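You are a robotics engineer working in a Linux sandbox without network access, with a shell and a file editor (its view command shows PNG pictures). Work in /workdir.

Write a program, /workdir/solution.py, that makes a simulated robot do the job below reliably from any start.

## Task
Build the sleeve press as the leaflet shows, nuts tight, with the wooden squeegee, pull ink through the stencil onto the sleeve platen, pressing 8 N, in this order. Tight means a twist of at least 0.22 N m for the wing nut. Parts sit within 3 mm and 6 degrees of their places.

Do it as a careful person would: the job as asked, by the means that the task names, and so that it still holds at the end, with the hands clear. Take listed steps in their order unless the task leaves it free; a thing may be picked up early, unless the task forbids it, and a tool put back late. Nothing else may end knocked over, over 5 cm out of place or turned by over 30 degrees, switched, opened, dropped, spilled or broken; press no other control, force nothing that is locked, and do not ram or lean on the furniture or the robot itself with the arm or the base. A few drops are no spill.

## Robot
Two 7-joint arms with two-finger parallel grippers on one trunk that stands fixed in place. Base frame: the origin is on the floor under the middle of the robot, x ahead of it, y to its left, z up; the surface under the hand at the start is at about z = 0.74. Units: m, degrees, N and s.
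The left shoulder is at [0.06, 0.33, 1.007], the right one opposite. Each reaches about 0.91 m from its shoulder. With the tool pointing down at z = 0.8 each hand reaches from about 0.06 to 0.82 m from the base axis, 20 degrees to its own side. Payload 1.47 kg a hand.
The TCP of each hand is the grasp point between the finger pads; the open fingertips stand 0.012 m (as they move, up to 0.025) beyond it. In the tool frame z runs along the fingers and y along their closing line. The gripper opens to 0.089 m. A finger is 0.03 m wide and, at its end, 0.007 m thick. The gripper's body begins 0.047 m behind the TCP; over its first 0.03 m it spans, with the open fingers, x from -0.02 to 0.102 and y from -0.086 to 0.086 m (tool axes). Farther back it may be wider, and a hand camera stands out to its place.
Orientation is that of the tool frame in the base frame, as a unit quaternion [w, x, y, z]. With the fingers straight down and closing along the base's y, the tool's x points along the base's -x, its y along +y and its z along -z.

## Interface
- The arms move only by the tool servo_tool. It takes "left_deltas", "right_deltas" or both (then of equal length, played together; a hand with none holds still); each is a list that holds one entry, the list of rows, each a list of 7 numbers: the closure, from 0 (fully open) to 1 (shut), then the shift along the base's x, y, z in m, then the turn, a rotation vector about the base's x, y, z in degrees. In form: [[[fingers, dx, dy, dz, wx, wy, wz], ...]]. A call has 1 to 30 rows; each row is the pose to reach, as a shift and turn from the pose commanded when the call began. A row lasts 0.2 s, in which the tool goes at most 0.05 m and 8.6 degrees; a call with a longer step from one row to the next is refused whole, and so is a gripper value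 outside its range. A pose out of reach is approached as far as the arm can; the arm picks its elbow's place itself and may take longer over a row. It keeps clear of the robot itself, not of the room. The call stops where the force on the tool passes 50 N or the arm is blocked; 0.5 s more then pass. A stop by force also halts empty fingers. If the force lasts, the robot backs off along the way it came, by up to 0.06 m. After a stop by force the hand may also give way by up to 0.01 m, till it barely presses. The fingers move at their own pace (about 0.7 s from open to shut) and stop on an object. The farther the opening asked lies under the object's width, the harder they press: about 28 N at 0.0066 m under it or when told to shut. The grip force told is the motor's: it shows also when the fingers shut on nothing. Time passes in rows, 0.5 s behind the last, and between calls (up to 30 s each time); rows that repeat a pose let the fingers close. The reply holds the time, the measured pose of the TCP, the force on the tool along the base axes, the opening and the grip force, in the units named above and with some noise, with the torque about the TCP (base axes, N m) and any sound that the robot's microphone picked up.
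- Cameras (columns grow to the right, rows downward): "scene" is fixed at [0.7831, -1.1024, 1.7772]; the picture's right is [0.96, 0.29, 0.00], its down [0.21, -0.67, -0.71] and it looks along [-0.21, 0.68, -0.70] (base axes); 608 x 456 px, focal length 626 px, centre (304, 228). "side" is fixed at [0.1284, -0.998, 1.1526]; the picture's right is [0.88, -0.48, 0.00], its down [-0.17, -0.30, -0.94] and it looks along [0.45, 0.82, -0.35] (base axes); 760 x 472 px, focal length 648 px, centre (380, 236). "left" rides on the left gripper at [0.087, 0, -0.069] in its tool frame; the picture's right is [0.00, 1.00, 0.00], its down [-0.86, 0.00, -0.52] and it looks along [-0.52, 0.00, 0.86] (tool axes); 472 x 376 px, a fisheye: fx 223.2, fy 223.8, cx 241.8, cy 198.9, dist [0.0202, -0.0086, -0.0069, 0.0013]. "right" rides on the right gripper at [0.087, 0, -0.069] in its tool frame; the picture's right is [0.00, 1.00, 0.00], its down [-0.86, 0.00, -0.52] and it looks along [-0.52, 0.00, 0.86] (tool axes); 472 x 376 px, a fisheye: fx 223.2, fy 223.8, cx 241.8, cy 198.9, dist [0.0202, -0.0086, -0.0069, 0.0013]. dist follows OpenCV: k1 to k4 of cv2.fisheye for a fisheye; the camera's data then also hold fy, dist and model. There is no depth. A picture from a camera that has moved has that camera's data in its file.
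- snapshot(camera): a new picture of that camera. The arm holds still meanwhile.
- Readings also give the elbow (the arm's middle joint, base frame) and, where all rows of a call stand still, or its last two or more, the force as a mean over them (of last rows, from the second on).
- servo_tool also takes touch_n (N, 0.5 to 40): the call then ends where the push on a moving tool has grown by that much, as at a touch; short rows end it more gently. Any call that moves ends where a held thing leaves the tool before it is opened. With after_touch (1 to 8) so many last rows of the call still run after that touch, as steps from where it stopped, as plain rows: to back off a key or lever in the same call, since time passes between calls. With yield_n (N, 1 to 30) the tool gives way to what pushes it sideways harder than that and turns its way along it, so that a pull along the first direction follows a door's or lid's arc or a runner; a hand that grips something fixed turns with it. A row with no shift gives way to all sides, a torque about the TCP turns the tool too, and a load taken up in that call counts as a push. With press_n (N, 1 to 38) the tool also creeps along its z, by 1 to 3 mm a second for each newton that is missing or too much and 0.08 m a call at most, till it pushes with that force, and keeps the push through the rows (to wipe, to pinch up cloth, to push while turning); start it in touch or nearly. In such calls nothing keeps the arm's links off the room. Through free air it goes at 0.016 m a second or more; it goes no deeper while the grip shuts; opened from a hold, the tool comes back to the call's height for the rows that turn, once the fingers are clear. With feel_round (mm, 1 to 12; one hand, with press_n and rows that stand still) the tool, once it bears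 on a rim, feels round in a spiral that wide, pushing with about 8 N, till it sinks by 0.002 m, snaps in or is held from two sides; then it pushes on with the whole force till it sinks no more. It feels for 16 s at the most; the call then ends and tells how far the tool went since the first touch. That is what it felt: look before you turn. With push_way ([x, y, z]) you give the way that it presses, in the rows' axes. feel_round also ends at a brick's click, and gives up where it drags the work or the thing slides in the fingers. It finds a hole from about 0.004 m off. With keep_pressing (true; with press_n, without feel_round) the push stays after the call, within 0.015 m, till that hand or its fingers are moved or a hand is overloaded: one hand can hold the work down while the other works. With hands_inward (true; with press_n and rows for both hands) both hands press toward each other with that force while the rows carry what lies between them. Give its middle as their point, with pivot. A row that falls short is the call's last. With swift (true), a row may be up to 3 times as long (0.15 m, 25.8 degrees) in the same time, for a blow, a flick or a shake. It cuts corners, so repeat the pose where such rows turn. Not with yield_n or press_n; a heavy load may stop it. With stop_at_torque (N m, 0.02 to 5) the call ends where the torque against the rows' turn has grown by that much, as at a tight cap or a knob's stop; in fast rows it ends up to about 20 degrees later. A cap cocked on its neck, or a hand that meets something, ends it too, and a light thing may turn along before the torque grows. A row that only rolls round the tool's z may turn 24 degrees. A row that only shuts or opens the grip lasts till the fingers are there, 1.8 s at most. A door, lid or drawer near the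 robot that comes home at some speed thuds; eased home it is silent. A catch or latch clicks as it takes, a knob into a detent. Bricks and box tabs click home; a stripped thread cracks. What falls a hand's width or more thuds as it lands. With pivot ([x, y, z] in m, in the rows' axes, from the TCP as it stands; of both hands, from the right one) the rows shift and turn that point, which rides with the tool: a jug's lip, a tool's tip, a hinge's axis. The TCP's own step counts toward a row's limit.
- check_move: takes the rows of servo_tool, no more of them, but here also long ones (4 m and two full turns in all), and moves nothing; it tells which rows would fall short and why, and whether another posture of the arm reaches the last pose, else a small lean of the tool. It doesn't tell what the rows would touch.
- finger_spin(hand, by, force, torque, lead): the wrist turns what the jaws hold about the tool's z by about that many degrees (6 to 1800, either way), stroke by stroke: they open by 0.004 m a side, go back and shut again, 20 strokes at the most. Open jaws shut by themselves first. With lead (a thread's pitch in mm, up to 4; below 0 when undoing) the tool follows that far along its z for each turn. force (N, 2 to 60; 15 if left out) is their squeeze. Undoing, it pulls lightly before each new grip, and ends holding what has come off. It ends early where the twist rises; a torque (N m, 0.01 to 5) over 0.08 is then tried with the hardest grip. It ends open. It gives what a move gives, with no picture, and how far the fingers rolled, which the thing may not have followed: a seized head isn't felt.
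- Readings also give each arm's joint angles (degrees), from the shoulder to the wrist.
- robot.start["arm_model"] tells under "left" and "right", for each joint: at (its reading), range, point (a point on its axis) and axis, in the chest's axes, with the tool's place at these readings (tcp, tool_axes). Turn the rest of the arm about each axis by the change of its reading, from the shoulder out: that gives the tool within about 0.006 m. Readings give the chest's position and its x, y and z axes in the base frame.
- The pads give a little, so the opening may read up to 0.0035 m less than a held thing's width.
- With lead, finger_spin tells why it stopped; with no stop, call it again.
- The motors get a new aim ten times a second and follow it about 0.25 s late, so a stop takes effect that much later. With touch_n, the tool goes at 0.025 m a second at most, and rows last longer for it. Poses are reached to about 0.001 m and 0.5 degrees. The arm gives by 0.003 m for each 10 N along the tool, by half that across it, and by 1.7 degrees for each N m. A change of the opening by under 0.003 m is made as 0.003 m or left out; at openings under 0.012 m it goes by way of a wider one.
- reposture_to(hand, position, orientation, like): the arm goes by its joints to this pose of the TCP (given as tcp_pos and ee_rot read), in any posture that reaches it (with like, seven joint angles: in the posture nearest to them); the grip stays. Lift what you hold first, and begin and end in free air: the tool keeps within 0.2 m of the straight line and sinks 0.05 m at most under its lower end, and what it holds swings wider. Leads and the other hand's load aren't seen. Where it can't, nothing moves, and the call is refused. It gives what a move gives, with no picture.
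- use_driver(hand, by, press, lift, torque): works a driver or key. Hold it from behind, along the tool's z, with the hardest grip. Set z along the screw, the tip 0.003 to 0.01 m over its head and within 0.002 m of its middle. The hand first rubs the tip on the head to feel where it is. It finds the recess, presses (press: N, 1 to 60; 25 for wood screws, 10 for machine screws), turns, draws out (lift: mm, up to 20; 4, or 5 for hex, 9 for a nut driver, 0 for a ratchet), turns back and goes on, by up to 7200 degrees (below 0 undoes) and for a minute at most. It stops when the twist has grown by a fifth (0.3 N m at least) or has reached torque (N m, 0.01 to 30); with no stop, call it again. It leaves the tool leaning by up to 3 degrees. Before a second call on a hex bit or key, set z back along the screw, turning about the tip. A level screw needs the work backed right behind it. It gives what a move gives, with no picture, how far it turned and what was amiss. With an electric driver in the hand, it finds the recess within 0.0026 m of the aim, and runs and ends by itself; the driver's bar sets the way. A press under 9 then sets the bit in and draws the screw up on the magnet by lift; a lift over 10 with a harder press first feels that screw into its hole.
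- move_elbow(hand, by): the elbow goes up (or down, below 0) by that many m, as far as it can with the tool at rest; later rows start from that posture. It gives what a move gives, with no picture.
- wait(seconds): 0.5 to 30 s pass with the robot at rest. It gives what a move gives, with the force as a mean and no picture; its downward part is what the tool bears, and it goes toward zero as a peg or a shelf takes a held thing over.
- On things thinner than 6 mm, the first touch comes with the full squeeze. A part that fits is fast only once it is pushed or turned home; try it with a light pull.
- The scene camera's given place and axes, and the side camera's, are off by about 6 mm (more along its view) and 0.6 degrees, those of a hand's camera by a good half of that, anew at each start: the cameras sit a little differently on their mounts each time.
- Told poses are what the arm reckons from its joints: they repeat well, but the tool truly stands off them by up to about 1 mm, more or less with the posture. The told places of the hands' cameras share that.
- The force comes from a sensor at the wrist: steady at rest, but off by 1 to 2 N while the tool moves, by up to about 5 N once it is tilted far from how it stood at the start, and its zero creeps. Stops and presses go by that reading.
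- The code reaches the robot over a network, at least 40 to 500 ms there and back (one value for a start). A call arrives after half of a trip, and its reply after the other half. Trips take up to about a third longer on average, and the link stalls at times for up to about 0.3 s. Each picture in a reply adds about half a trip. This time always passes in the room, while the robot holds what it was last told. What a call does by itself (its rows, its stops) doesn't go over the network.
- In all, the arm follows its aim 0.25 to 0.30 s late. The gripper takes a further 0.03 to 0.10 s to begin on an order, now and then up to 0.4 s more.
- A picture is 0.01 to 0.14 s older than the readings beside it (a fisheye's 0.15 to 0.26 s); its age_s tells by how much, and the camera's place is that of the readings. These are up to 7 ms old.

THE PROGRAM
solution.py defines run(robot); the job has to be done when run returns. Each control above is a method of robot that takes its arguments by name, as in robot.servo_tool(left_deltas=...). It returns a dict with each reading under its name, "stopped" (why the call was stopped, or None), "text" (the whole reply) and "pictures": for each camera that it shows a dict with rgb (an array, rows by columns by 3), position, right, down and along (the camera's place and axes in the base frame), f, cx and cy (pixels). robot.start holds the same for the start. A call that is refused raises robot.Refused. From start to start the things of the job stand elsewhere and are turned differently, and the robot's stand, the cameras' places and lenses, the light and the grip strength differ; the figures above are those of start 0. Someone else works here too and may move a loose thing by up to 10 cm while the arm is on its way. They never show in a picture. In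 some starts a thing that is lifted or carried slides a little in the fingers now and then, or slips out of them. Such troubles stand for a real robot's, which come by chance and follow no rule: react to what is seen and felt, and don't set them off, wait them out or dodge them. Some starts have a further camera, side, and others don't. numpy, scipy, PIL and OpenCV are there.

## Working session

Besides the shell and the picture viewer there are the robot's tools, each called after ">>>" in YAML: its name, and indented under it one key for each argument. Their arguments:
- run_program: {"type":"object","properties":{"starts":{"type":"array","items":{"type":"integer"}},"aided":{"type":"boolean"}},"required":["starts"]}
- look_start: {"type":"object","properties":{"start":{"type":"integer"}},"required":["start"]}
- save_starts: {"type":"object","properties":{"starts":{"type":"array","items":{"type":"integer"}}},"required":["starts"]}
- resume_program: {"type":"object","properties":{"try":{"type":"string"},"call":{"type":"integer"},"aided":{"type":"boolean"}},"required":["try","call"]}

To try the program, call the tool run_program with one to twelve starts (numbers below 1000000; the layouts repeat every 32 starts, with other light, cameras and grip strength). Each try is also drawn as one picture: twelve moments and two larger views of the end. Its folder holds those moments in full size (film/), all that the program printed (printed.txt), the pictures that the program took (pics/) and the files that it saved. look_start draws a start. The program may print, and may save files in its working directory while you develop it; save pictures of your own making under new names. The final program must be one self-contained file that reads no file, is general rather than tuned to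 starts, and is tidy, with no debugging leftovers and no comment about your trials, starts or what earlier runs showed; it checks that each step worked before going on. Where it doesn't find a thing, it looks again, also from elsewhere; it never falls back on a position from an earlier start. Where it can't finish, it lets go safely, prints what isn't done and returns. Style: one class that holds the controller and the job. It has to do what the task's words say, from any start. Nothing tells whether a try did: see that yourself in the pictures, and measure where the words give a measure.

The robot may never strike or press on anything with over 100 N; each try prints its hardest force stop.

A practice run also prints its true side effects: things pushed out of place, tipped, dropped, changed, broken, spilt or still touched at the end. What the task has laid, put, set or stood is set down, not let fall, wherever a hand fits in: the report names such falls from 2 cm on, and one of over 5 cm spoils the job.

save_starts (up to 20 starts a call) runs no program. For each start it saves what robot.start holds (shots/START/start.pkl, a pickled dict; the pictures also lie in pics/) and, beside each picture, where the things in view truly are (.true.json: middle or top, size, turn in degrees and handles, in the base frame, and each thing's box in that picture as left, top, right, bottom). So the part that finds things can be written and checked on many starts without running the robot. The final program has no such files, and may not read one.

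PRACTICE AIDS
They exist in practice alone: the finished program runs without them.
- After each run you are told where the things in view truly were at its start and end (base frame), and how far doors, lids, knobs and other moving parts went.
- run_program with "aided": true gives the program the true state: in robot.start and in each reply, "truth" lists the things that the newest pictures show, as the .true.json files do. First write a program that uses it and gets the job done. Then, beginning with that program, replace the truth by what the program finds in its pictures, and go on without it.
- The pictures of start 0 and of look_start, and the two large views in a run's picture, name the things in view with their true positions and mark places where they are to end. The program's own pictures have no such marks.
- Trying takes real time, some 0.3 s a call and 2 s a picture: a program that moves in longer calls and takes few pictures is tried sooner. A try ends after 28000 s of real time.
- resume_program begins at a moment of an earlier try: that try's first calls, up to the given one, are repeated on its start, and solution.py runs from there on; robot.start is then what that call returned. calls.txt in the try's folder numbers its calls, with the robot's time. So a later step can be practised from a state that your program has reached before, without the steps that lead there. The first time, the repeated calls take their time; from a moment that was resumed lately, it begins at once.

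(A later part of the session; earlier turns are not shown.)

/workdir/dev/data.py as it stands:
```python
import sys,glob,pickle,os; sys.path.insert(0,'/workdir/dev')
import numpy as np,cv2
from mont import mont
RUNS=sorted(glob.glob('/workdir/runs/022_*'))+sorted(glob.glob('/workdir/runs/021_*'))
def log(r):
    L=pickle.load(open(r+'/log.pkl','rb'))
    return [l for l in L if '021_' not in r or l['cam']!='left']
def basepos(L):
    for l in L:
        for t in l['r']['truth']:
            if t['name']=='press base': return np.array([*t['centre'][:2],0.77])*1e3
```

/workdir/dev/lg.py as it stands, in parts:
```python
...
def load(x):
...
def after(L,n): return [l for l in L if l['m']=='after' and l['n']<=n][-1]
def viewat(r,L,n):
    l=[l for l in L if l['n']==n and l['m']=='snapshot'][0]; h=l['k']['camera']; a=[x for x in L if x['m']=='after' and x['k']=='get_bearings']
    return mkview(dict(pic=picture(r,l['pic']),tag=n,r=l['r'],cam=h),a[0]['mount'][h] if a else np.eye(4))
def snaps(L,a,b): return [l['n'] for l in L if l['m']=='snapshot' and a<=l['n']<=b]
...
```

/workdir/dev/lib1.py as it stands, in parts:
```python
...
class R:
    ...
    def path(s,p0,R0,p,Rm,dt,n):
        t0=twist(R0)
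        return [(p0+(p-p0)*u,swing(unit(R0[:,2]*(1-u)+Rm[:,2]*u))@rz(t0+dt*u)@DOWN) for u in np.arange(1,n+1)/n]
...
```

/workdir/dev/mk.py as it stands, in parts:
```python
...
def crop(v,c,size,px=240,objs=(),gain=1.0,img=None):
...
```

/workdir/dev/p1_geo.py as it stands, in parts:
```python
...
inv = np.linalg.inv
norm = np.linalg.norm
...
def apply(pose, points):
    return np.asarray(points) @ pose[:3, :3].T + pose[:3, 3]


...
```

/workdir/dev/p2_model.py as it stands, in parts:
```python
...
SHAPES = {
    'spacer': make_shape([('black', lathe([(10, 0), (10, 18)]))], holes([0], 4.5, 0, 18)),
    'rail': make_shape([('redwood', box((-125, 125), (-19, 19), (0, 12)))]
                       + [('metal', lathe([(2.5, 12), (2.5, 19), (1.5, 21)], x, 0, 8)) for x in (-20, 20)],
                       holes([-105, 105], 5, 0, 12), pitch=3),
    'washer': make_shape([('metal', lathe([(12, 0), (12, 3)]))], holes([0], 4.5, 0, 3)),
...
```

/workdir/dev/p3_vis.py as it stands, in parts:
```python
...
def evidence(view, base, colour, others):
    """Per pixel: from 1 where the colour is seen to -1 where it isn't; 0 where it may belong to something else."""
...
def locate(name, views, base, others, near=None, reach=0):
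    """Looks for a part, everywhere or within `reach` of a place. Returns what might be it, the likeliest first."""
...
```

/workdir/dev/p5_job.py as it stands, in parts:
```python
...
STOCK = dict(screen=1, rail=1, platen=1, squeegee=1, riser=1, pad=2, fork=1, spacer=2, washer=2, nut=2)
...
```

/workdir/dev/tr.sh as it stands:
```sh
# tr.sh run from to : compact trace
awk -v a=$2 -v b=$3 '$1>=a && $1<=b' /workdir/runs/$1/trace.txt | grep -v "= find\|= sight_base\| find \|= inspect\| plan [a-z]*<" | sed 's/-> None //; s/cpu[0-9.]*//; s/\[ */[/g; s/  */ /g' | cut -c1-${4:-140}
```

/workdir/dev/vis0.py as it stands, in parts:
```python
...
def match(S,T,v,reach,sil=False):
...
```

```bash
cd /workdir; cat dev/p3_vis.py
```

```text
# ---------------------------------------------------------------- pictures

def make_view(picture, mount=np.eye(4)):
    """One picture of a hand camera. `told` is the camera's pose as the robot tells it, `pose` the corrected one."""
    axes = Rotation.from_matrix(np.transpose([picture['right'], picture['down'], picture['along']]))
    told = frame(np.array(picture['position']) * 1000, axes.as_matrix())
    view = SimpleNamespace(told=told, pose=told @ mount, image=np.asarray(picture['rgb'], np.float32),
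                           focal=np.array([picture['f'], picture['fy']]), lens=[*picture['dist'][::-1], 1],
                           middle=np.array([picture['cx'], picture['cy']]) - 0.5, chances=None, creases=True)
    view.usable = np.zeros(view.image.shape[:2], np.uint8)
    view.usable[3:-3, 3:-3] = pixel_rays(view)[3:-3, 3:-3, 2] > 0.51
    return view


def project(view, points, pose=None):
    pose = view.pose if pose is None else pose
    ray = (points - pose[:3, 3]) @ pose[:3, :3]
    across = np.hypot(ray[..., 0], ray[..., 1]) + 1e-9
    angle = np.arctan2(across, ray[..., 2]).clip(0, 1.5)
    return ray[..., :2] * (angle * np.polyval(view.lens, angle ** 2) / across)[..., None] * view.focal + view.middle


def pixel_rays(view):
    """Each pixel's direction in the camera's frame."""
    flat = (np.stack(np.indices(view.image.shape[:2])[::-1], axis=-1) - view.middle) / view.focal
    angles = np.linspace(0, 1.5, 200)
    angle = np.interp(norm(flat, axis=-1), angles * np.polyval(view.lens, angles ** 2), angles)
    return np.dstack([unit(flat) * np.sin(angle)[..., None], np.cos(angle)])


def paint(canvas, pixels, value, margin=0):
    """Fills the convex hull of the pixel positions."""
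    outline = cv2.convexHull((pixels * 8).round().astype(np.int32))
    cv2.fillConvexPoly(canvas, outline, value, shift=3)
    if margin:
        cv2.polylines(canvas, [outline], True, value, 2 * margin + 1, shift=3)


def sample(image, pixels):
    """The image's values at any array of pixel positions; 0 outside it."""
    shape = pixels.shape[:-1]
    if not pixels.size:
        return np.zeros(shape + image.shape[2:], image.dtype)
    grid = pixels.reshape(shape[0], -1, 2).astype(np.float32)
    return cv2.remap(image, grid, None, cv2.INTER_LINEAR).reshape(shape + image.shape[2:])


def match_edges(shape, pose, view, reach, others=()):
    """Pairs the shape's visible edge points with the picture's edges within `reach` pixels of them."""
    eye = view.pose[:3, 3]
    index, outline = visible_edges(shape, apply(inv(pose), eye))
    points = apply(pose, shape.edge[index])
    pixels = project(view, points)
    keep = (sample(view.usable, pixels) > 0) & (outline | view.creases)
    for other, other_pose in others:
        back = inv(other_pose)
        keep &= ~hides(other, apply(back, points + 0.5 * unit(eye - points)), apply(back, eye))
    index, points, pixels = index[keep], points[keep], pixels[keep]
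    along = unit(project(view, points + 0.1 * shape.tangent[index] @ pose[:3, :3].T) - pixels)
    across = along[:, ::-1] * [1, -1]
    steps = np.arange(-reach - 1, reach + 1.1, 0.5)
    line = pixels[:, None] + across[:, None] * steps[:, None]
    values = sum(sample(view.image, line + k * along[:, None]) for k in (-1, 0, 1)) / 3
    slope = norm(values[:, 3:] + values[:, 2:-1] - values[:, 1:-2] - values[:, :-3], axis=2) / 2
    steps = (steps[3:] + steps[:-3]) / 2
    peak = (slope[:, 1:-1] >= slope[:, 2:]) & (slope[:, 1:-1] > slope[:, :-2])
    merit = peak * np.sqrt(slope[:, 1:-1]) * np.exp(-0.5 * (steps[1:-1] / reach) ** 2)
    best, rows = merit.argmax(1) + 1, np.arange(len(index))
    before, at, after = (slope[rows, best + k] for k in (-1, 0, 1))
    offset = steps[best] + 0.25 * (before - after) / np.minimum(before - 2 * at + after, -1e-6)
    weight = np.clip(at / 15, 0, 1) * peak[rows, best - 1]
    return SimpleNamespace(view=view, points=shape.edge[index], across=across, offset=offset, weight=weight,
                           found=pixels + across * offset[:, None], outline=outline[keep])


def misfit(match, pose, camera=None):
    return np.sum((project(match.view, apply(pose, match.points), camera) - match.found) * match.across, axis=1)


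def robust_step(errors, values, weights, spread, scale):
    """One Gauss-Newton step on `values` that is little swayed by errors over `scale`; `spread` is their prior."""
    start = errors(values)
    slopes = np.stack([(errors(values + 0.01 * e) - start) / 0.01 for e in np.eye(len(values))], axis=1)
    stiffness = 1 / np.square(spread)
    step = np.zeros(len(values))
    for _ in range(4):
        trust = weights / (1 + ((start + slopes @ step) / scale) ** 2)
        step = -np.linalg.solve(slopes.T @ (slopes * trust[:, None]) + np.diag(stiffness),
                                slopes.T @ (trust * start) + stiffness * values)
    return values + step


def edge_support(matches):
    """The share of the outline that has a clear edge right on it in the pictures."""
    hits = np.concatenate([(m.weight * np.exp(-0.5 * (m.offset / 0.7) ** 2))[m.outline] for m in matches])
    return hits.sum() / max(len(hits), 20)


def refine(shape, pose, views, spread=(5, 5, 2, 10, 10, 10), reaches=(4, 3, 2, 2, 1.5), others=()):
    """Moves a shape until its edges lie on those of the pictures. Returns its pose and its edge support."""
    centre = apply(pose, shape.centre)

    def moved(v):
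        return shifted(turned_about(pose, centre, v[3:]), v[:3])

    values = np.zeros(6)
    for reach in reaches:
        matches = [match_edges(shape, moved(values), view, reach, others) for view in views]
        values = robust_step(lambda v: np.concatenate([misfit(m, moved(v)) for m in matches]), values,
                             np.concatenate([m.weight for m in matches]), spread, reach / 4)
    return moved(values), edge_support(matches)


def calibrate(views, base, mount, height_spread, reaches):
    """Finds how a hand camera really sits on its mount, together with the base's pose, from pictures of the base."""
    def unpack(v):
        return mount @ frame(v[:3], v[3:6]), shifted(turned_about(base, base[:3, 3], v[9] * UP), v[6:9])

    def errors(v):
        new_mount, new_base = unpack(v)
        return np.concatenate([misfit(m, new_base, m.view.told @ new_mount) for m in matches])

    values = np.zeros(10)
    for reach in reaches:
        matches = [match_edges(BASE, unpack(values)[1], view, reach) for view in views]
        values = robust_step(errors, values, np.concatenate([m.weight for m in matches]),
                             [4, 4, 4, 0.5, 0.5, 0.5, 20, 20, height_spread, 5], reach / 4)
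        for view in views:
            view.pose = view.told @ unpack(values)[0]
    return (*unpack(values), edge_support(matches))


def plane_grid(centre, half, pitch):
    """A square grid of points on a level plane; rows run along y and columns along x."""
    steps = np.arange(-half, half + 1) * pitch
    return centre + np.stack([*np.meshgrid(steps, steps), np.zeros((len(steps),) * 2)], axis=-1)


def colour_features(view):
    return np.log(cv2.GaussianBlur(view.image, (0, 0), 0.8) + 8) @ TINTS.T


def find_base(views, level):
    """A rough pose of the press: a dark square on a long, light board that is redder than the table."""
    pitch, centre = 4, np.array([520., 0, level])
    grid = plane_grid(centre, 200, pitch)
    x, y = (plane_grid(np.zeros(3), 130, pitch)[..., k] for k in (0, 1))
    best = -np.inf, None
    layers = []
    for view in views:
        pixels = project(view, grid)
        seen = sample(view.usable, pixels).astype(np.float32)
        features = sample(colour_features(view), pixels)
        for weights in ([1, 0, -4], [0, 0, 4]):
            value = features @ np.float32(weights)
            around = cv2.GaussianBlur(value * seen, (0, 0), 5) / (cv2.GaussianBlur(seen, (0, 0), 5) + 1e-6)
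            layers.append(seen * np.clip(value - around, -0.15, 0.15))
    for yaw in range(-30, 31, 3):
        u, v, _ = np.moveaxis(np.stack([x, y, 0 * x], axis=-1) @ rot([0, 0, yaw]), -1, 0)
        out_of_base = np.maximum(abs(u) - 130, abs(v) - 140)
        out_of_board = np.maximum(abs(u) - 165, abs(v) - 450)
        templates = [np.sign(d) * (abs(d) < 16) for d in (out_of_base, -out_of_board)]
        score = sum(cv2.matchTemplate(sum(layers[k::2]), templates[k].astype(np.float32), cv2.TM_CCORR) * weight
                    for k, weight in enumerate((1, 0.4)))
        _, top, _, (column, row) = cv2.minMaxLoc(score)
        if top > best[0]:
            best = top, frame(grid[row + 130, column + 130], [0, 0, yaw])
    return best[1]


def backdrop(view, base):
    """What lies behind each pixel: 1 the table, 2 the board, 3 the base, 0 anything else."""
    camera = inv(base) @ view.pose
    rays = pixel_rays(view) @ camera[:3, :3].T
    labels = np.zeros(view.usable.shape, np.uint8)
    for label, level, near, far, wide in ((1, TABLE_LEVEL, TABLE_EDGE + 2, 330, 620), (2, BOARD_LEVEL, -165, 165, 450),
                                          (3, 0, -130, 130, 140)):
        x, y, _ = np.moveaxis(camera[:3, 3] + rays * (level - camera[2, 3]) / np.minimum(rays[..., 2:], -1e-3), -1, 0)
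        labels[(x > near) & (x < far) & (abs(y) < wide)] = label
    return labels


def colour_chances(view, base):
    """For each material, how likely each pixel is to show it. Table, board and base serve as the white balance."""
    if view.chances is None:
        features, view.backdrop = colour_features(view), backdrop(view, base)
        ground = (view.backdrop * view.usable)[::4, ::4]
        excess = features[::4, ::4] - np.float32([COLOURS[k][0] for k in ('board', 'table', 'board', 'walnut')])[ground]
        worth = np.float32([0, 0.1, 1, 0.5])[ground]
        trials = excess[ground > 0][::max(1, np.count_nonzero(ground) // 60)]

        def trust(light):
            return worth * np.exp(-0.5 * np.square((excess - light) / np.float32([0.3, 0.04, 0.03])).sum(2))

        light = usual = max(trials, key=lambda trial: trust(trial).sum(), default=np.zeros(3, np.float32))
        for _ in range(3):
            weight = trust(light)
            usual = (excess * weight[..., None]).sum((0, 1)) / (weight.sum() + 1e-6)
            light = ((cv2.GaussianBlur(excess * weight[..., None], (0, 0), 8) + 0.01 * usual)
                     / (cv2.GaussianBlur(weight, (0, 0), 8) + 0.01)[..., None])
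        features -= cv2.resize(light, features.shape[1::-1])
        odds = {name: (1 + np.square((features - mean) / spread).sum(2) / 6) ** -4.5 / spread.prod()
                for name, (mean, spread) in zip(COLOURS, np.float32(list(COLOURS.values())))}
        total = sum(odds.values()) + 0.1
        view.chances = {name: value / total for name, value in odds.items()}
    return view.chances


def find_stand(views, base):
    """The pose of the leaflet's stand in the press frame: the wide oblong behind the board where no table shows."""
    pitch = 4
    grid = plane_grid(np.array([310., 0, TABLE_LEVEL]), 100, pitch)
    table = np.zeros(grid.shape[:2], np.float32)
    for view in views:
        pixels = project(view, apply(base, grid))
        table = np.maximum(table, sample(colour_chances(view, base)['table'] * view.usable, pixels))
    table = (2 * table - 1) * (grid[..., 0] > 172)
    best = -np.inf, None
    for yaw in range(-18, 19, 2):
        x, y, _ = np.moveaxis(plane_grid(np.zeros(3), 65, pitch) @ rot([0, 0, yaw]), -1, 0)
        outside = np.maximum(-x - STAND_DEPTH / 2, abs(y) - STAND_WIDTH / 2)
        template = np.sign(outside) * (abs(outside) < 20) * (x < 0)
        _, top, _, (column, row) = cv2.minMaxLoc(cv2.matchTemplate(table, np.float32(template), cv2.TM_CCORR))
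        if top > best[0]:
            best = top, frame(grid[row + 65, column + 65], [0, 0, yaw])
    return best[1]


def evidence(view, base, colour, others):
    """Per pixel: from 1 where the colour is seen to -1 where it isn't; 0 where it may belong to something else."""
    values = 2 * colour_chances(view, base)[colour] - 1
    telling = view.usable.copy()
    if colour in ('metal', 'black'):
        telling[(view.backdrop == 0) & (values > -0.5)] = 0
    if colour == 'redwood':
        paint(telling, project(view, apply(base, lattice([(-130, 130), (-140, 140), (BOARD_LEVEL, 0)], 30))), 0, 2)
    for solid, own in zip(BASE.solids + BOARD.solids, BASE.colours + BOARD.colours):
        if own == colour:
            paint(telling, project(view, apply(base, solid)), 0, 1)
    for shape, pose in others:
        paint(telling, project(view, apply(pose, shape.edge)), 0, 1)
    return values * telling


def colour_view(view, seen):
    """A stand-in for a view that shows only the outlines of a part's colours."""
    image = np.dstack(list(seen.values())) * 20
    usable = cv2.erode(np.uint8(image[..., 0] != 0), np.ones((5, 5)))
    return SimpleNamespace(**{**vars(view), 'image': image, 'usable': usable, 'creases': False})


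def silhouettes(shape, pose, eye, centre, half, pitch):
    """For each of the shape's colours, where it shows when cast from the eye onto a plane_grid."""
    names = list(dict.fromkeys(shape.colours))
    canvas = np.zeros((2 * half + 1,) * 2, np.uint8)
    solids = [apply(pose, solid) - eye for solid in shape.solids]
    for k in np.argsort([-norm(solid.mean(0)) for solid in solids]):
        cast = eye[:2] + solids[k][:, :2] * (centre[2] - eye[2]) / solids[k][:, 2:]
        paint(canvas, (cast - centre[:2]) / pitch + half, names.index(shape.colours[k]) + 1)
    return {name: np.float32(canvas == k + 1) for k, name in enumerate(names)}


def sharpness(view, point):
    """A weight for what a view tells about a place: little from afar, nothing from low down."""
    ray = view.pose[:3, 3] - point
    return (unit(ray)[..., 2] > 0.45) * unit(ray)[..., 2] * (100 / norm(ray, axis=-1)) ** 2


def overlap(shape, pose, views, maps):
    """How well the shape's silhouettes agree with the colours in the pictures, from 0 to 1."""
    centre, pitch = apply(pose, shape.centre), max(0.7, shape.radius / 60)
    half = int(1.6 * shape.radius / pitch) + 8
    shared = joint = whole = 1e-6
    for view, seen in zip(views, maps):
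        pixels, weight = project(view, plane_grid(centre, half, pitch)), sharpness(view, centre)
        masks = silhouettes(shape, pose, view.pose[:3, 3], centre, half, pitch)
        body = sum(masks.values())
        fringe = cv2.dilate(body, np.ones((17, 17))) - body
        for colour, mask in masks.items():
            values = sample(seen[colour], pixels)
            shared += weight * np.sum(mask * values.clip(0))
            joint += weight * np.sum(mask * abs(values) + fringe * values.clip(0) * (colour == shape.colours[0]))
            whole += weight * mask.sum()
    return shared / max(joint, 0.25 * whole)


def resting(shape, foot, tilt, roll, yaw):
    """The pose in which a shape rests on level ground with its middle over `foot`."""
    turn = rot([0, 0, yaw]) @ rot([tilt, 0, 0]) @ rot([0, 0, roll])
    return frame(foot - [*(turn @ shape.centre)[:2], np.min(shape.points @ turn[2])], turn)


def guesses(name, views, maps, foot, reach):
    """Resting poses of a part within `reach` of a point on the ground that best explain the colours seen there."""
    shape, found = SHAPES[name], []
    pitch = max(1., shape.radius / 35)
    half, slack = int(1.5 * shape.radius / pitch) + 3, int(reach / pitch)
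    for tilt, roll, period in RESTS[name]:
        centre = np.append(foot[:2], apply(resting(shape, foot, tilt, roll, 0), shape.solids[0])[:, 2].mean())
        grid = plane_grid(centre, half + slack, pitch)
        patches = [{colour: sample(image, project(view, grid)) for colour, image in seen.items()}
                   for view, seen in zip(views, maps)]
        scored = []
        for yaw in np.arange(0, period or 1, 15 if shape.radius < 40 else 6):
            pose, score = resting(shape, foot, tilt, roll, yaw), 0
            for view, patch in zip(views, patches):
                for colour, mask in silhouettes(shape, pose, view.pose[:3, 3], centre, half, pitch).items():
                    score = score + sharpness(view, centre) * cv2.matchTemplate(patch[colour], mask, cv2.TM_CCORR)
            _, top, _, place = cv2.minMaxLoc(np.float32(score))
            scored.append((top, shifted(pose, [*(np.array(place) - slack) * pitch, 0])))
        peaks = [entry for k, entry in enumerate(scored)
                 if entry[0] >= max(scored[k - 1][0], scored[(k + 1) % len(scored)][0])]
        found += sorted(peaks, key=lambda entry: -entry[0])[:2]
    return found


def levels_at(place, name):
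    """The heights in the press frame of the surfaces that a part at this place may rest on."""
    x, y = np.abs(place[:2])
    if name == 'screen':
        return [-10]
    if name == 'washer' and min(norm(place[:2] - post) for post in POSTS) < 15:
        return [-9]
    return [level for level, there in ((0, x < 135 and y < 145),
                                       (BOARD_LEVEL, (x > 120 or y > 130) and x < 180 and y < 465),
                                       (TABLE_LEVEL, x > 155 or y > 440)) if there]


def ground_level(points):
    """The height of the table, board or base under points of the press frame."""
    x, y = abs(points[..., 0]), abs(points[..., 1])
    return np.where((x < 130) & (y < 140), 0, np.where((x < 165) & (y < 450), BOARD_LEVEL, TABLE_LEVEL))


def freedoms(name, pose):
    """How far a fit may move a resting part, each with a doubt: on flat ground it can't tilt, over an edge it can."""
    around = apply(pose, SHAPES[name].points)[:, None] + box((-4, 4), (-4, 4), [0])
    give = {'nut': 2, 'washer': 0.5}.get(name, 0.05)
    return [((5, 5, 0.5, give, give, 10), 0)] + [((5, 5, 4, 10, 10, 10), 0.05)] * bool(np.ptp(ground_level(around)))


def settled(name, pose):
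    """A fitted pose in the press frame, moved up or down onto the ground if that is close."""
    points = apply(pose, SHAPES[name].edge)
    levels = [*levels_at(points.mean(0), name), ground_level(points)]
    gap = min((np.min(points[:, 2] - level) for level in levels), key=abs)
    return shifted(pose, -UP * gap * (abs(gap) < 3.5))


def hot_spots(name, views, maps, base, near, reach):
    """Places in the press frame where patches of a part's colour and size show, the clearest first."""
    shape, pitch = SHAPES[name], 3
    blur = {'rail': 4, 'riser': 5, 'platen': 7, 'screen': 25}.get(name, 2)
    grid = plane_grid(UP * (BOARD_LEVEL + {'squeegee': 50}.get(name, shape.centre[2])), 190, pitch)[:, 115:-95]
    x, y, points = grid[..., 0], grid[..., 1], apply(base, grid)
    values = [sample(seen[shape.colours[0]], project(view, points)) for view, seen in zip(views, maps)]
    weights = [sharpness(view, points) for view in views]
    heat = (sum(w * v.clip(0) for w, v in zip(weights, values))
            / (sum(w * abs(v) for w, v in zip(weights, values)) + 0.02))
    heat *= (x > TABLE_EDGE - 5) & ((x < 180) | (abs(y) > 340) | (name == 'rail'))
    heat = cv2.GaussianBlur(np.float32(heat), (0, 0), blur)
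    heat -= cv2.GaussianBlur(heat, (0, 0), 3 * blur) * (name != 'screen')
    if near is not None:
        heat *= norm(points[..., :2] - near[:2], axis=-1) < reach
    least = max(0.03, 0.25 * heat.max())
    while heat.max() > least:
        column, row = cv2.minMaxLoc(heat)[3]
        cv2.circle(heat, (column, row), int((5 + 1.4 * shape.radius) / pitch), 0, -1)
        yield grid[row, column]


def locate(name, views, base, others, near=None, reach=0):
    """Looks for a part, everywhere or within `reach` of a place. Returns what might be it, the likeliest first."""
    shape, found = SHAPES[name], []
    maps = [{colour: evidence(view, base, colour, others) for colour in dict.fromkeys(shape.colours)} for view in views]
    for place in islice(hot_spots(name, views, maps, base, near, reach), 2 if shape.radius > 35 else 6):
        point = apply(base, place)
        worth = [sharpness(view, point) * sample(view.usable, project(view, point[None]))[0] for view in views]
        rank = [k for k in np.argsort(worth)[::-1][:4] if worth[k] > 0]
        chosen, seen = [views[k] for k in rank], [maps[k] for k in rank]
        outlines = [colour_view(views[k], maps[k]) for k in rank]
        options = [guess for level in levels_at(place, name) if rank
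                   for guess in guesses(name, chosen, seen, apply(base, [*place[:2], level]), 8 + 0.8 * shape.radius)]
        options.sort(key=lambda guess: -guess[0])
        for guess in [pose for score, pose in options[:6] if score > 0.6 * options[0][0]]:
            for spread, doubt in freedoms(name, inv(base) @ guess):
                pose, _ = refine(shape, guess, outlines, spread, (12, 10, 7, 5) if shape.radius > 35 else (6, 4))
                pose, support = refine(shape, pose, chosen, spread, (3, 2, 2, 1.5), [(BASE, base), *others])
                agreement = overlap(shape, pose, chosen, seen)
                pose = base @ settled(name, inv(base) @ pose)
                found.append(SimpleNamespace(pose=pose, centre=apply(pose, shape.centre), agreement=agreement,
                                             support=support, merit=agreement + support - doubt))
    distinct = []
    for fit in sorted(found, key=lambda fit: -fit.merit):
        if all(norm(fit.centre - other.centre) > 0.9 * shape.radius for other in distinct):
            distinct.append(fit)
    return distinct


def stencil_patch(view, screen):
    """The colours in and round the stencil's opening, one row for each square millimetre."""
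    grid = plane_grid(np.zeros(3), 23, 1)[7:-7]
    return cv2.GaussianBlur(sample(view.image, project(view, apply(screen, grid))), (0, 0), 1.5).reshape(-1, 3) + 8


def inked_share(before, after):
    """How much of the opening, through which the black platen showed before, has turned red."""
    opening = before[:, 0] <= np.percentile(before[:, 0], 20)
    return np.mean((after[:, 0] / after[:, 1] > 1.25 * before[:, 0] / before[:, 1])[opening])
```

```bash
cd /workdir/dev; grep -n "nut" ../runs/028_start335/trace.txt | grep -v "= find\| find \|= inspect\| plan [a-z]*<" | sed 's/-> None //; s/cpu[0-9.]*//; s/\[ */[/g; s/  */ /g' | cut -c1-190 | head -60
```

```text
24: 96.5 #55 locate nut ['<125.1 -372.4 -10.1|86> 0.85+0.63', '<87.3 -435.1 -10.0|88> 0.85+0.62', '<139.7 304.9 -18.0|0> 0.00+0.11']
137: 415.8 #238 inspect nut<124.0 -371.2 -10.0|86> t86
138: 423.7 #244 locate nut ['<124.4 -373.7 -9.8|89> 0.88+0.53']
143: 423.7 #245 pick nut<124.4 -373.7 -9.8|89> t91 grasp(right w38 l0 g1)
144: 429.0 #249 refine pick moved [-0.5 -0.3 0.9] turn [0. 0. 1.1] sup 0.58 vs wing nut [0. -0.2 0. ] t90
151: 455.6 #260 inspect nut<20.4 -103.7 3.4|22> t22
152: 464.2 #266 locate nut ['<22.1 -105.4 0.9|7> 0.53+0.46']
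157: 464.2 #266 inspect nut<86.2 -433.9 -10.0|88> t88
158: 472.2 #272 locate nut ['<85.7 -430.9 -10.0|88> 0.85+0.49']
163: 472.2 #273 pick nut<85.7 -430.9 -10.0|88> t88 grasp(right w38 l0 g1)
164: 477.9 #277 refine pick moved [0.2 -0.4 2.1] turn [-0. 0. -0.] sup 0.53 vs wing nut [1.4 0.4 1.5] t90
174: 517.7 #291 inspect nut<85.9 -431.8 -9.7|89> t89
175: 523.4 #297 locate nut ['<92.0 -434.9 -7.0|69> 0.87+0.56']
180: 523.4 #298 pick nut<92.0 -434.9 -7.0|69> t111 grasp(right w38 l-20 g1)
181: 529.0 #302 refine pick moved [-0.1 -0.2 -0.1] turn [-0. 0. 0.6] sup 0.52 vs wing nut [1.7 0.8 0.5] t119
188: 555.1 #313 inspect nut<21.5 -103.5 17.8|22> t22
189: 564.1 #319 locate nut ['<21.5 -107.0 20.3|3> 0.47+0.39']
204: 595.7 #336 locate nut ['<163.5 405.7 -18.2|61> 0.02+0.72', '<147.8 295.9 -9.7|88> 0.03+0.62', '<219.0 542.5 -18.2|61> 0.31+0.33']
217: 637.7 #353 locate nut ['<159.6 416.2 -30.0|0> 0.24+0.43', '<-160.0 -580.3 -9.8|1> 0.42+0.22']
232: 680.7 #370 locate nut ['<192.6 291.0 2.2|6> 0.47+0.32', '<135.8 406.2 -10.0|90> 0.00+0.71', '<-158.9 -579.4 -9.9|1> 0.42+0.17']
247: 723.8 #387 locate nut ['<158.4 398.9 -21.6|88> 0.03+0.73', '<137.2 310.2 -9.8|89> 0.02+0.59', '<-144.0 -584.4 -10.0|0> 0.00+0.02']
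262: 767.0 #404 locate nut ['<152.5 402.8 -21.7|88> 0.01+0.77', '<145.4 305.8 -9.6|88> 0.09+0.63', '<-138.1 -584.1 -10.0|0> 0.00+0.00']
276: 808.9 #421 locate nut ['<224.3 542.7 -18.3|62> 0.40+0.31', '<146.6 323.3 -18.3|62> 0.04+0.58', '<161.9 402.9 -22.0|90> 0.01+0.53']
289: 849.8 #438 locate nut ['<21.7 -108.2 20.5|2> 0.54+0.37', '<-179.1 -584.9 -10.0|0> 0.00+0.00']
304: 891.4 #455 locate nut ['<152.1 400.5 -22.0|90> 0.06+0.69', '<141.9 313.3 -7.3|85> 0.04+0.67', '<-138.1 -583.1 -10.0|0> 0.00+0.00']
```

```bash
cd /workdir/dev; cat mk.py; cat t21.py; cat t18.py
```

```text
import glob
exec(''.join(open(f).read() for f in sorted(glob.glob('/workdir/dev/p[1-5]_*.py'))))
from data import *
def toolpose(r,h):
    w,x,y,z=r[h+'_ee_rot']; return frame(np.array(r[h+'_tcp_pos'])*1e3,Rotation.from_quat([x,y,z,w]).as_matrix())
def mkview(l,mount=np.eye(4)):
    v=make_view(l['pic'],mount); v.tag=l['tag']; v.truth=l['r'].get('truth'); v.h=l['cam']
    if l['cam'] in('left','right'):
        T=toolpose(l['r'],l['cam']); f,r=gripper_boxes(*[l['r'][l['cam']+'_width']*1e3]*2); v.tool=T
        for b in f+r[:5]: paint(v.usable,project(v,apply(T,lattice(b,12))),0,4)
    return v
def crop(v,c,size,px=240,objs=(),gain=1.0,img=None):
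    eye=v.pose[:3,3]; z=unit(c-eye); x=unit(np.cross(v.pose[:3,1],z)); y=np.cross(z,x)
    g=(np.arange(px)-px/2+.5)*size/px
    P=c+g[None,:,None]*x+g[:,None,None]*y
    im=cv2.remap(v.image if img is None else img,project(v,P).astype('float32'),None,cv2.INTER_CUBIC)[...,::-1]
    im=(im*gain).clip(0,255).astype('uint8').copy()
    for S,T in objs:
        i,s=visible_edges(S,apply(inv(T),eye)); Q=apply(T,S.edge[i])-eye
        Q=Q/(Q@z)[:,None]*norm(c-eye)
        for a,b in zip(Q@x,Q@y): cv2.circle(im,(int((a*px/size+px/2)),int((b*px/size+px/2))),0 if px<300 else 1,(0,255,0),-1)
    return im
from mk import *
CAL=pickle.load(open('cal.pkl','rb')); REF=pickle.load(open('ref.pkl','rb'))
import time
out=[]
for r in RUNS[int(sys.argv[1])::2]:
    L=log(r)
    for (rr,h,tag),(k,T,s,t) in REF.items():
        if rr!=r: continue
        m,B=CAL[(r,h)]; V=[mkview(l,m) for l in L if l['tag']==tag and l['cam']==h]; c=np.array(t['centre'])*1e3
        others=[(SHAPES[kk],TT) for (r2,h2,t2),(kk,TT,_,_) in REF.items() if r2==r and (h2,t2)!=(h,tag)]
        t0=time.time(); F=locate(k,V,B,others,c+[5,-5,0],25+SHAPES[k].radius*.5); dt=time.time()-t0
        if not F: print('**none',r[-3:],tag); continue
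        f=F[0]; e=f.centre-c; ti=angle_between(f.pose[:3,2],UP); ax=angle_between(f.pose[:3,2],T[:3,2])
        out.append((r,h,tag,k,f,t))
        if norm(e)>2.8 or abs(ti-t['tilt'])>6 or f.merit<1.25 or (ax>8 and k!='spacer'): print(r[-3:],k,'%.2f+%.2f'%(f.agreement,f.support),e.round(1),'tilt %.0f/%d ax %.0f'%(ti,t['tilt'],ax),'%.1fs'%dt)
pickle.dump(out,open('/tmp/loc%s.pkl'%sys.argv[1],'wb'))
from mk import *
CAL=pickle.load(open('cal.pkl','rb')); REF=pickle.load(open('ref.pkl','rb'))
import time
COUNT=dict(screen=1,rail=1,platen=1,squeegee=1,riser=1,pad=2,fork=1,spacer=2,washer=2,nut=2)
for r in RUNS[int(sys.argv[1]):int(sys.argv[2])]:
    L=log(r); V=[mkview(l,CAL[(r,l['cam'])][0]) for l in L if l['tag'] in('survey','spin')]; B=CAL[(r,'right')][1]
    others=[]; o=[]; t0=time.time()
    TR=[t for l in L if l['tag'] in('survey','spin') for t in l['r']['truth']]
    for k,n in COUNT.items():
        F=locate(k,V,B,others)
        for i,f in enumerate(F[:n+1]):
            c=apply(f.pose,SHAPES[k].centre); t=min([t for t in TR if t['name'].endswith(k)],key=lambda t:norm(c-np.array(t['centre'])*1e3))
            d=norm(c-np.array(t['centre'])*1e3); ti=angle_between(f.pose[:3,2],UP)
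            o.append(('' if i<n else '~')+'%s %.0f+%.0f'%(k[:3],f.agreement*100,f.support*100)+(' **d%.0f t%.0f/%d'%(d,ti,t['tilt']) if (i<n and (d>3 or abs(ti-t['tilt'])>10)) else ''))
            if i<n: others.append((SHAPES[k],f.pose))
        if len(F)<n: o.append('**MISSING '+k)
    print(r[-3:],round(time.time()-t0),', '.join(o))
```

```bash
cd /workdir/dev; cat > t40.py <<'EOF'
from lg import *
r,L=load('028_start335')
ns=snaps(L,260,266); print(ns)
a=after(L,260); B=a['base']
V=[viewat(r,L,n) for n in ns]
tr=[t for t in V[0].truth if 'nut' in t['name']]; print(tr)
c=apply(B,[22,-105,10])
others=[(SHAPES[p['name']],p['pose']) for p in a['parts'] if p['pose'] is not None and norm(p['pose'][:3,3]-c)>15]
F=locate('nut',V,B,others,c,130); f=F[0]; print(f.agreement,f.support,apply(inv(B),f.centre))
rows=[[crop(v,c,70,300) for v in V],[crop(v,c,70,300,[(SHAPES['nut'],f.pose)],img=np.dstack([(evidence(v,B,'metal',others)+1)*127]*3).astype('float32')) for v in V]]
cv2.imwrite('../view/a.png',np.vstack([np.hstack(x) for x in rows]))
EOF
python t40.py
```

```text
[262, 264, 266]
[{'name': 'wing nut', 'centre': [0.617, -0.372, 0.76], 'size': [0.038, 0.016, 0.02], 'yaw': 90.0, 'tilt': 90, 'foot_top_z': [0.746, 0.773]}, {'name': 'wing nut', 'centre': [0.543, -0.045, 0.78], 'size': [0.038, 0.016, 0.02], 'yaw': -157.0, 'tilt': 0, 'foot_top_z': [0.77, 0.79]}]
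0.5332251716679319 0.46311854266110464 [  21.21104447 -104.69343946   10.86362125]
```

View /workdir/view/a.png

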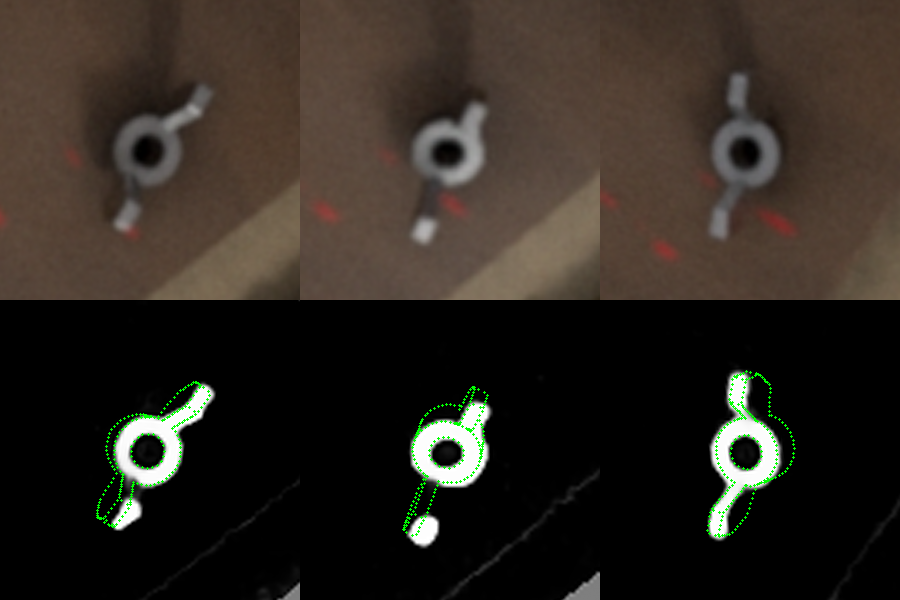

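```bash
cd /workdir/dev; cat > t41.py <<'EOF'
from lg import *
import re
NM={'nut':'wing nut'}
out=[]
for r in sorted(sum([glob.glob('/workdir/runs/%s_*'%x) for x in sys.argv[1].split(',')],[])):
    if not os.path.exists(r+'/log.pkl'): continue
    _,L=load(os.path.basename(r)); S=[l for l in L if l['m']=='snapshot']
    prev=''
    for line in open(r+'/trace.txt'):
        m=re.match(r"\s*([\d.]+) #(\d+)\s+(inspect|take_stock)",line)
        if m: prev=m.group(3)
        m=re.match(r"\s*([\d.]+) #(\d+)\s+locate (\w+) (.*)",line)
        if not m: continue
        n=int(m.group(2)); name=m.group(3); B=[l for l in L if l['m']=='after' and l['n']>=n][0]['base']
        T=[t for l in [l for l in S if l['n']<=n][-(3 if prev=='inspect' else 14):] for t in l['r'].get('truth') or [] if t['name'].endswith(name)]
        for k,(x,y,z,t,a,s) in enumerate(re.findall(r"<(\S+) (\S+) (\S+)\|(\d+)> ([\d.]+)\+([\d.]+)",m.group(4))):
            p=apply(B,[float(x),float(y),float(z)]); d=min([norm((np.array(t['centre'])*1e3-p)[:2]) for t in T],default=999)
            ok=d<(SHAPES[name].centre[2]*np.sin(np.radians(float(t)))+6)
            out.append((name,prev,ok,float(a),float(s),r[-12:],n,x,y,z,t,round(d),k))
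for name in STOCK:
    for w in('inspect','take_stock'):
        o=[x for x in out if x[0]==name and x[1]==w]
        tr=sorted([x for x in o if x[2]],key=lambda x:x[3]+x[4]); fa=sorted([x for x in o if not x[2]],key=lambda x:-x[3]-x[4])
        print(name,w,len(tr),'TRUE',['%.2f+%.2f'%x[3:5] for x in tr[:5]],'FALSE',['%.2f+%.2f d%d'%(x[3],x[4],x[11]) for x in fa[:5]])
pickle.dump(out,open('/tmp/t41.pkl','wb'))
EOF
python t41.py 027,028
```

```text
screen inspect 0 TRUE [] FALSE ['0.88+0.61 d8']
screen take_stock 0 TRUE [] FALSE ['0.83+0.68 d9', '0.86+0.64 d9', '0.82+0.67 d9', '0.85+0.64 d10', '0.83+0.66 d10']
rail inspect 10 TRUE ['0.79+0.65', '0.85+0.61', '0.83+0.65', '0.85+0.66', '0.87+0.68'] FALSE ['0.66+0.59 d16', '0.74+0.49 d9', '0.74+0.48 d12', '0.77+0.44 d8', '0.69+0.51 d8']
rail take_stock 30 TRUE ['0.85+0.46', '0.82+0.69', '0.91+0.62', '0.84+0.70', '0.85+0.70'] FALSE ['0.63+0.49 d8', '0.63+0.48 d8', '0.57+0.34 d797', '0.51+0.22 d630', '0.42+0.24 d615']
platen inspect 7 TRUE ['0.95+0.66', '0.95+0.68', '0.95+0.69', '0.95+0.72', '0.95+0.76'] FALSE []
platen take_stock 66 TRUE ['0.92+0.45', '0.91+0.46', '0.92+0.52', '0.95+0.54', '0.93+0.57'] FALSE ['0.14+0.29 d542', '0.11+0.24 d540']
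squeegee inspect 23 TRUE ['0.86+0.40', '0.85+0.42', '0.87+0.43', '0.84+0.47', '0.83+0.50'] FALSE []
squeegee take_stock 70 TRUE ['0.56+0.35', '0.75+0.40', '0.80+0.37', '0.72+0.46', '0.77+0.41'] FALSE ['0.89+0.69 d8', '0.00+0.34 d145', '0.00+0.30 d634', '0.01+0.27 d611', '0.00+0.27 d182']
riser inspect 17 TRUE ['0.98+0.44', '0.98+0.54', '0.98+0.56', '0.98+0.58', '0.98+0.59'] FALSE []
riser take_stock 61 TRUE ['0.97+0.51', '0.97+0.53', '0.79+0.72', '0.97+0.54', '0.97+0.55'] FALSE ['0.16+0.66 d38', '0.08+0.56 d30']
pad inspect 89 TRUE ['0.94+0.65', '0.93+0.66', '0.93+0.67', '0.92+0.68', '0.94+0.67'] FALSE []
pad take_stock 138 TRUE ['0.91+0.60', '0.86+0.68', '0.90+0.66', '0.90+0.66', '0.91+0.66'] FALSE []
fork inspect 37 TRUE ['0.95+0.54', '0.95+0.55', '0.94+0.60', '0.95+0.59', '0.94+0.61'] FALSE []
fork take_stock 66 TRUE ['0.93+0.56', '0.91+0.59', '0.95+0.55', '0.89+0.63', '0.96+0.56'] FALSE []
spacer inspect 56 TRUE ['0.80+0.29', '0.81+0.46', '0.71+0.64', '0.94+0.42', '0.83+0.55'] FALSE []
spacer take_stock 51 TRUE ['0.46+0.41', '0.54+0.52', '0.67+0.41', '0.44+0.68', '0.42+0.73'] FALSE ['0.74+0.45 d559', '0.01+0.47 d269', '0.16+0.31 d728', '0.17+0.25 d727', '0.00+0.42 d446']
washer inspect 5 TRUE ['0.86+0.79', '0.86+0.83', '0.88+0.85', '0.89+0.86', '0.89+0.88'] FALSE ['0.62+0.59 d175', '0.60+0.59 d176', '0.60+0.57 d176', '0.59+0.53 d175', '0.31+0.49 d71']
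washer take_stock 62 TRUE ['0.79+0.42', '0.87+0.39', '0.87+0.44', '0.85+0.48', '0.87+0.46'] FALSE ['0.75+0.78 d12', '0.75+0.76 d12', '0.63+0.69 d102', '0.71+0.59 d78', '0.45+0.84 d66']
nut inspect 143 TRUE ['0.16+0.70', '0.47+0.39', '0.19+0.69', '0.28+0.60', '0.56+0.34'] FALSE []
nut take_stock 80 TRUE ['0.54+0.37', '0.30+0.72', '0.59+0.58', '0.74+0.43', '0.68+0.55'] FALSE ['1.00+0.85 d20', '0.56+0.70 d478', '0.45+0.78 d516', '0.52+0.69 d481', '0.60+0.56 d531']
```

```bash
cd /workdir/dev; grep -n "spacer" ../runs/028_start324/trace.txt | grep -v "= find\| find \|= inspect\| plan [a-z]*<" | sed 's/-> None //; s/cpu[0-9.]*//; s/\[ */[/g; s/  */ /g' | cut -c1-190 | head -24
```

```text
22: 86.2 #54 locate spacer ['<-126.9 -323.9 -18.0|0> 0.76+0.76', '<-198.8 -14.2 -20.0|90> 0.46+0.41']
26: 86.2 #54 inspect spacer<-126.9 -323.9 -18.0|0> t0
27: 108.7 #61 locate spacer ['<-126.9 -323.3 -18.0|0> 0.88+0.90']
32: 108.7 #62 pick spacer<-126.9 -323.3 -18.0|0> t0 grasp(right w20 l0 g0)
33: 115.0 #66 refine pick moved [-0. -0.4 1. ] turn [0. 0. 0.] sup 0.85 vs rail spacer [-0.9 -0.9 0.4] t0
44: 153.4 #85 confirm spacer<105.0 -105.0 0.0|0> t0
47: 159.6 #91 refine confirm moved [0.4 -0.1 1.7] turn [0.3 1.2 0. ] sup 0.69 vs rail spacer [-1.1 -0.5 1.1] t0
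61: 189.5 #108 locate spacer ['<-204.6 -25.9 -20.0|90> 0.53+0.72']
79: 231.4 #125 locate spacer ['<-204.8 -27.2 -20.0|90> 0.44+0.68']
97: 273.0 #142 locate spacer ['<-204.5 -26.4 -20.0|90> 0.42+0.73']
114: 312.6 #159 locate spacer []
130: 353.3 #176 locate spacer []
148: 393.0 #193 locate spacer ['<-204.8 -27.0 -20.0|90> 0.53+0.64']
166: 433.1 #210 locate spacer ['<-204.7 -28.8 -20.0|90> 0.54+0.52']
184: 472.6 #227 locate spacer ['<-204.6 -26.0 -20.0|90> 0.57+0.67']
187: 472.6 #227 inspect spacer<-204.6 -26.0 -20.0|90> t90
188: 496.8 #234 locate spacer ['<-204.0 -25.7 -20.0|90> 0.81+0.46']
193: 496.8 #235 pick spacer<-204.0 -25.7 -20.0|90> t90 grasp(left w20 l-14 g0)
194: 502.9 #239 refine pick moved [-0.2 0.1 0. ] turn [-0. 0. 0.6] sup 0.72 vs rail spacer [-0.2 0.6 0.4] t90
201: 527.6 #249 inspect spacer<-100.2 -21.5 6.4|12> t12
202: 537.2 #255 locate spacer ['<-102.3 -21.1 0.0|0> 0.93+0.47']
207: 537.2 #256 pick spacer<-102.3 -21.1 0.0|0> t0 grasp(left w20 l0 g0)
208: 545.2 #260 refine pick moved [-0. 0.3 1.5] turn [0. -0. -0.1] sup 0.47 vs rail spacer [-0.2 -0.1 0.9] t180
217: 575.0 #276 confirm spacer<105.0 105.0 0.0|0> t0
```

```bash
cd /workdir/dev; python - <<'EOF'
import pickle
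o=pickle.load(open('/tmp/t41.pkl','rb'))
for x in sorted([x for x in o if x[0]=='nut' and x[2]],key=lambda x:x[3]+x[4])[:22]: print(x[1:])
print()
for x in sorted([x for x in o if x[0] in('nut','spacer','washer') and not x[2]],key=lambda x:-x[3]-x[4])[:24]: print(x)
EOF
```

```text
('inspect', np.True_, 0.16, 0.7, 's/027_start0', 275, '-138.3', '-402.1', '-9.8', '89', 10, 1)
('inspect', np.True_, 0.47, 0.39, '028_start335', 319, '21.5', '-107.0', '20.3', '3', 1, 0)
('inspect', np.True_, 0.19, 0.69, 's/027_start0', 253, '-138.5', '-401.7', '-9.8', '89', 10, 1)
('inspect', np.True_, 0.28, 0.6, '/027_start13', 264, '-50.1', '-400.3', '-9.9', '89', 10, 1)
('inspect', np.True_, 0.56, 0.34, '/027_start19', 317, '-178.6', '-435.8', '-24.4', '89', 9, 1)
('take_stock', np.True_, 0.54, 0.37, '028_start335', 438, '21.7', '-108.2', '20.5', '2', 1, 0)
('inspect', np.True_, 0.53, 0.46, '028_start335', 266, '22.1', '-105.4', '0.9', '7', 1, 0)
('take_stock', np.True_, 0.3, 0.72, 's/027_start8', 354, '9.7', '-320.3', '-9.2', '89', 10, 1)
('inspect', np.True_, 0.51, 0.52, '028_start347', 415, '0.1', '-83.5', '1.1', '8', 1, 0)
('inspect', np.True_, 0.39, 0.66, '/027_start13', 287, '-49.3', '-400.5', '-10.0', '89', 9, 1)
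('inspect', np.True_, 0.59, 0.48, '028_start337', 226, '-176.8', '-427.1', '-22.8', '65', 9, 1)
('inspect', np.True_, 0.55, 0.53, '028_start348', 294, '-39.7', '-84.3', '1.0', '7', 0, 0)
('inspect', np.True_, 0.63, 0.48, '028_start337', 248, '-175.3', '-426.4', '-22.8', '64', 8, 1)
('inspect', np.True_, 0.53, 0.6, '028_start349', 480, '-156.7', '-465.7', '-29.7', '2', 1, 0)
('inspect', np.True_, 0.61, 0.53, '/027_start10', 470, '-57.5', '-44.7', '0.1', '1', 1, 0)
('inspect', np.True_, 0.62, 0.54, '/027_start19', 340, '-78.4', '-103.7', '0.1', '0', 0, 0)
('inspect', np.True_, 0.54, 0.62, '028_start342', 350, '-15.7', '-104.3', '0.1', '0', 1, 0)
('inspect', np.True_, 0.54, 0.62, '028_start349', 408, '-158.4', '-466.4', '-29.7', '2', 1, 0)
('take_stock', np.True_, 0.59, 0.58, '/027_start17', 379, '-184.9', '-427.3', '-28.9', '75', 15, 0)
('take_stock', np.True_, 0.74, 0.43, '/027_start19', 55, '-177.8', '-430.7', '-22.1', '79', 11, 1)
('inspect', np.True_, 0.59, 0.58, '028_start328', 444, '-17.1', '-103.5', '0.2', '1', 2, 0)
('inspect', np.True_, 0.63, 0.56, '/027_start19', 651, '-38.5', '-61.5', '0.2', '2', 1, 0)

('nut', 'take_stock', np.False_, 1.0, 0.85, 's/027_start8', 330, '-14.9', '-338.1', '-9.7', '88', 20, 0)
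('washer', 'take_stock', np.False_, 0.75, 0.78, '/027_start21', 208, '54.9', '-432.3', '-17.7', '1', 12, 1)
('washer', 'take_stock', np.False_, 0.75, 0.76, '/027_start21', 250, '55.2', '-432.3', '-17.7', '1', 12, 1)
('washer', 'take_stock', np.False_, 0.63, 0.69, '/027_start21', 208, '-39.2', '-445.6', '-14.4', '21', 102, 2)
('washer', 'take_stock', np.False_, 0.71, 0.59, 's/027_start8', 354, '-15.5', '-341.0', '-18.0', '0', 78, 0)
('washer', 'take_stock', np.False_, 0.45, 0.84, 's/027_start8', 330, '-0.0', '-336.2', '-18.0', '0', 66, 0)
('washer', 'take_stock', np.False_, 0.75, 0.51, '/027_start19', 55, '-165.7', '-435.1', '-12.2', '29', 226, 2)
('nut', 'take_stock', np.False_, 0.56, 0.7, '/027_start19', 465, '164.9', '405.7', '-26.5', '82', 478, 1)
('washer', 'take_stock', np.False_, 0.6, 0.64, '/027_start21', 250, '-29.4', '-461.1', '-30.0', '22', 97, 2)
('nut', 'take_stock', np.False_, 0.45, 0.78, '028_start321', 651, '158.9', '407.5', '-20.9', '89', 516, 0)
('washer', 'take_stock', np.False_, 0.62, 0.6, '028_start349', 55, '-150.5', '-450.8', '-17.0', '32', 213, 2)
('nut', 'take_stock', np.False_, 0.52, 0.69, '/027_start19', 465, '150.4', '409.6', '-10.1', '83', 481, 2)
('washer', 'inspect', np.False_, 0.62, 0.59, 's/027_start8', 253, '38.1', '-191.2', '-17.9', '1', 175, 0)
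('washer', 'inspect', np.False_, 0.6, 0.59, 's/027_start8', 275, '37.2', '-189.9', '-17.9', '0', 176, 0)
('spacer', 'take_stock', np.False_, 0.74, 0.45, '028_start343', 55, '-79.7', '359.7', '-8.0', '90', 559, 2)
('washer', 'take_stock', np.False_, 0.62, 0.56, 's/027_start8', 224, '37.8', '-191.4', '-17.9', '1', 174, 0)
('washer', 'inspect', np.False_, 0.6, 0.57, 's/027_start8', 231, '37.6', '-189.9', '-17.9', '0', 176, 0)
('nut', 'take_stock', np.False_, 0.6, 0.56, '/027_start19', 534, '151.1', '424.3', '-10.4', '72', 531, 1)
('nut', 'take_stock', np.False_, 0.6, 0.55, '/027_start21', 208, '-32.9', '-436.9', '-10.0', '88', 75, 1)
('nut', 'take_stock', np.False_, 0.68, 0.47, '/027_start21', 250, '-34.3', '-426.5', '-9.8', '89', 64, 0)
('washer', 'take_stock', np.False_, 0.62, 0.52, '/027_start10', 55, '-156.3', '-408.9', '-19.1', '26', 217, 2)
('washer', 'inspect', np.False_, 0.59, 0.53, 's/027_start8', 297, '37.7', '-190.4', '-17.9', '0', 175, 0)
('washer', 'take_stock', np.False_, 0.65, 0.47, 's/027_start8', 330, '34.7', '-189.3', '-17.9', '1', 177, 1)
('washer', 'take_stock', np.False_, 0.58, 0.54, '028_start341', 55, '-163.5', '-417.4', '-30.0', '39', 223, 2)
```

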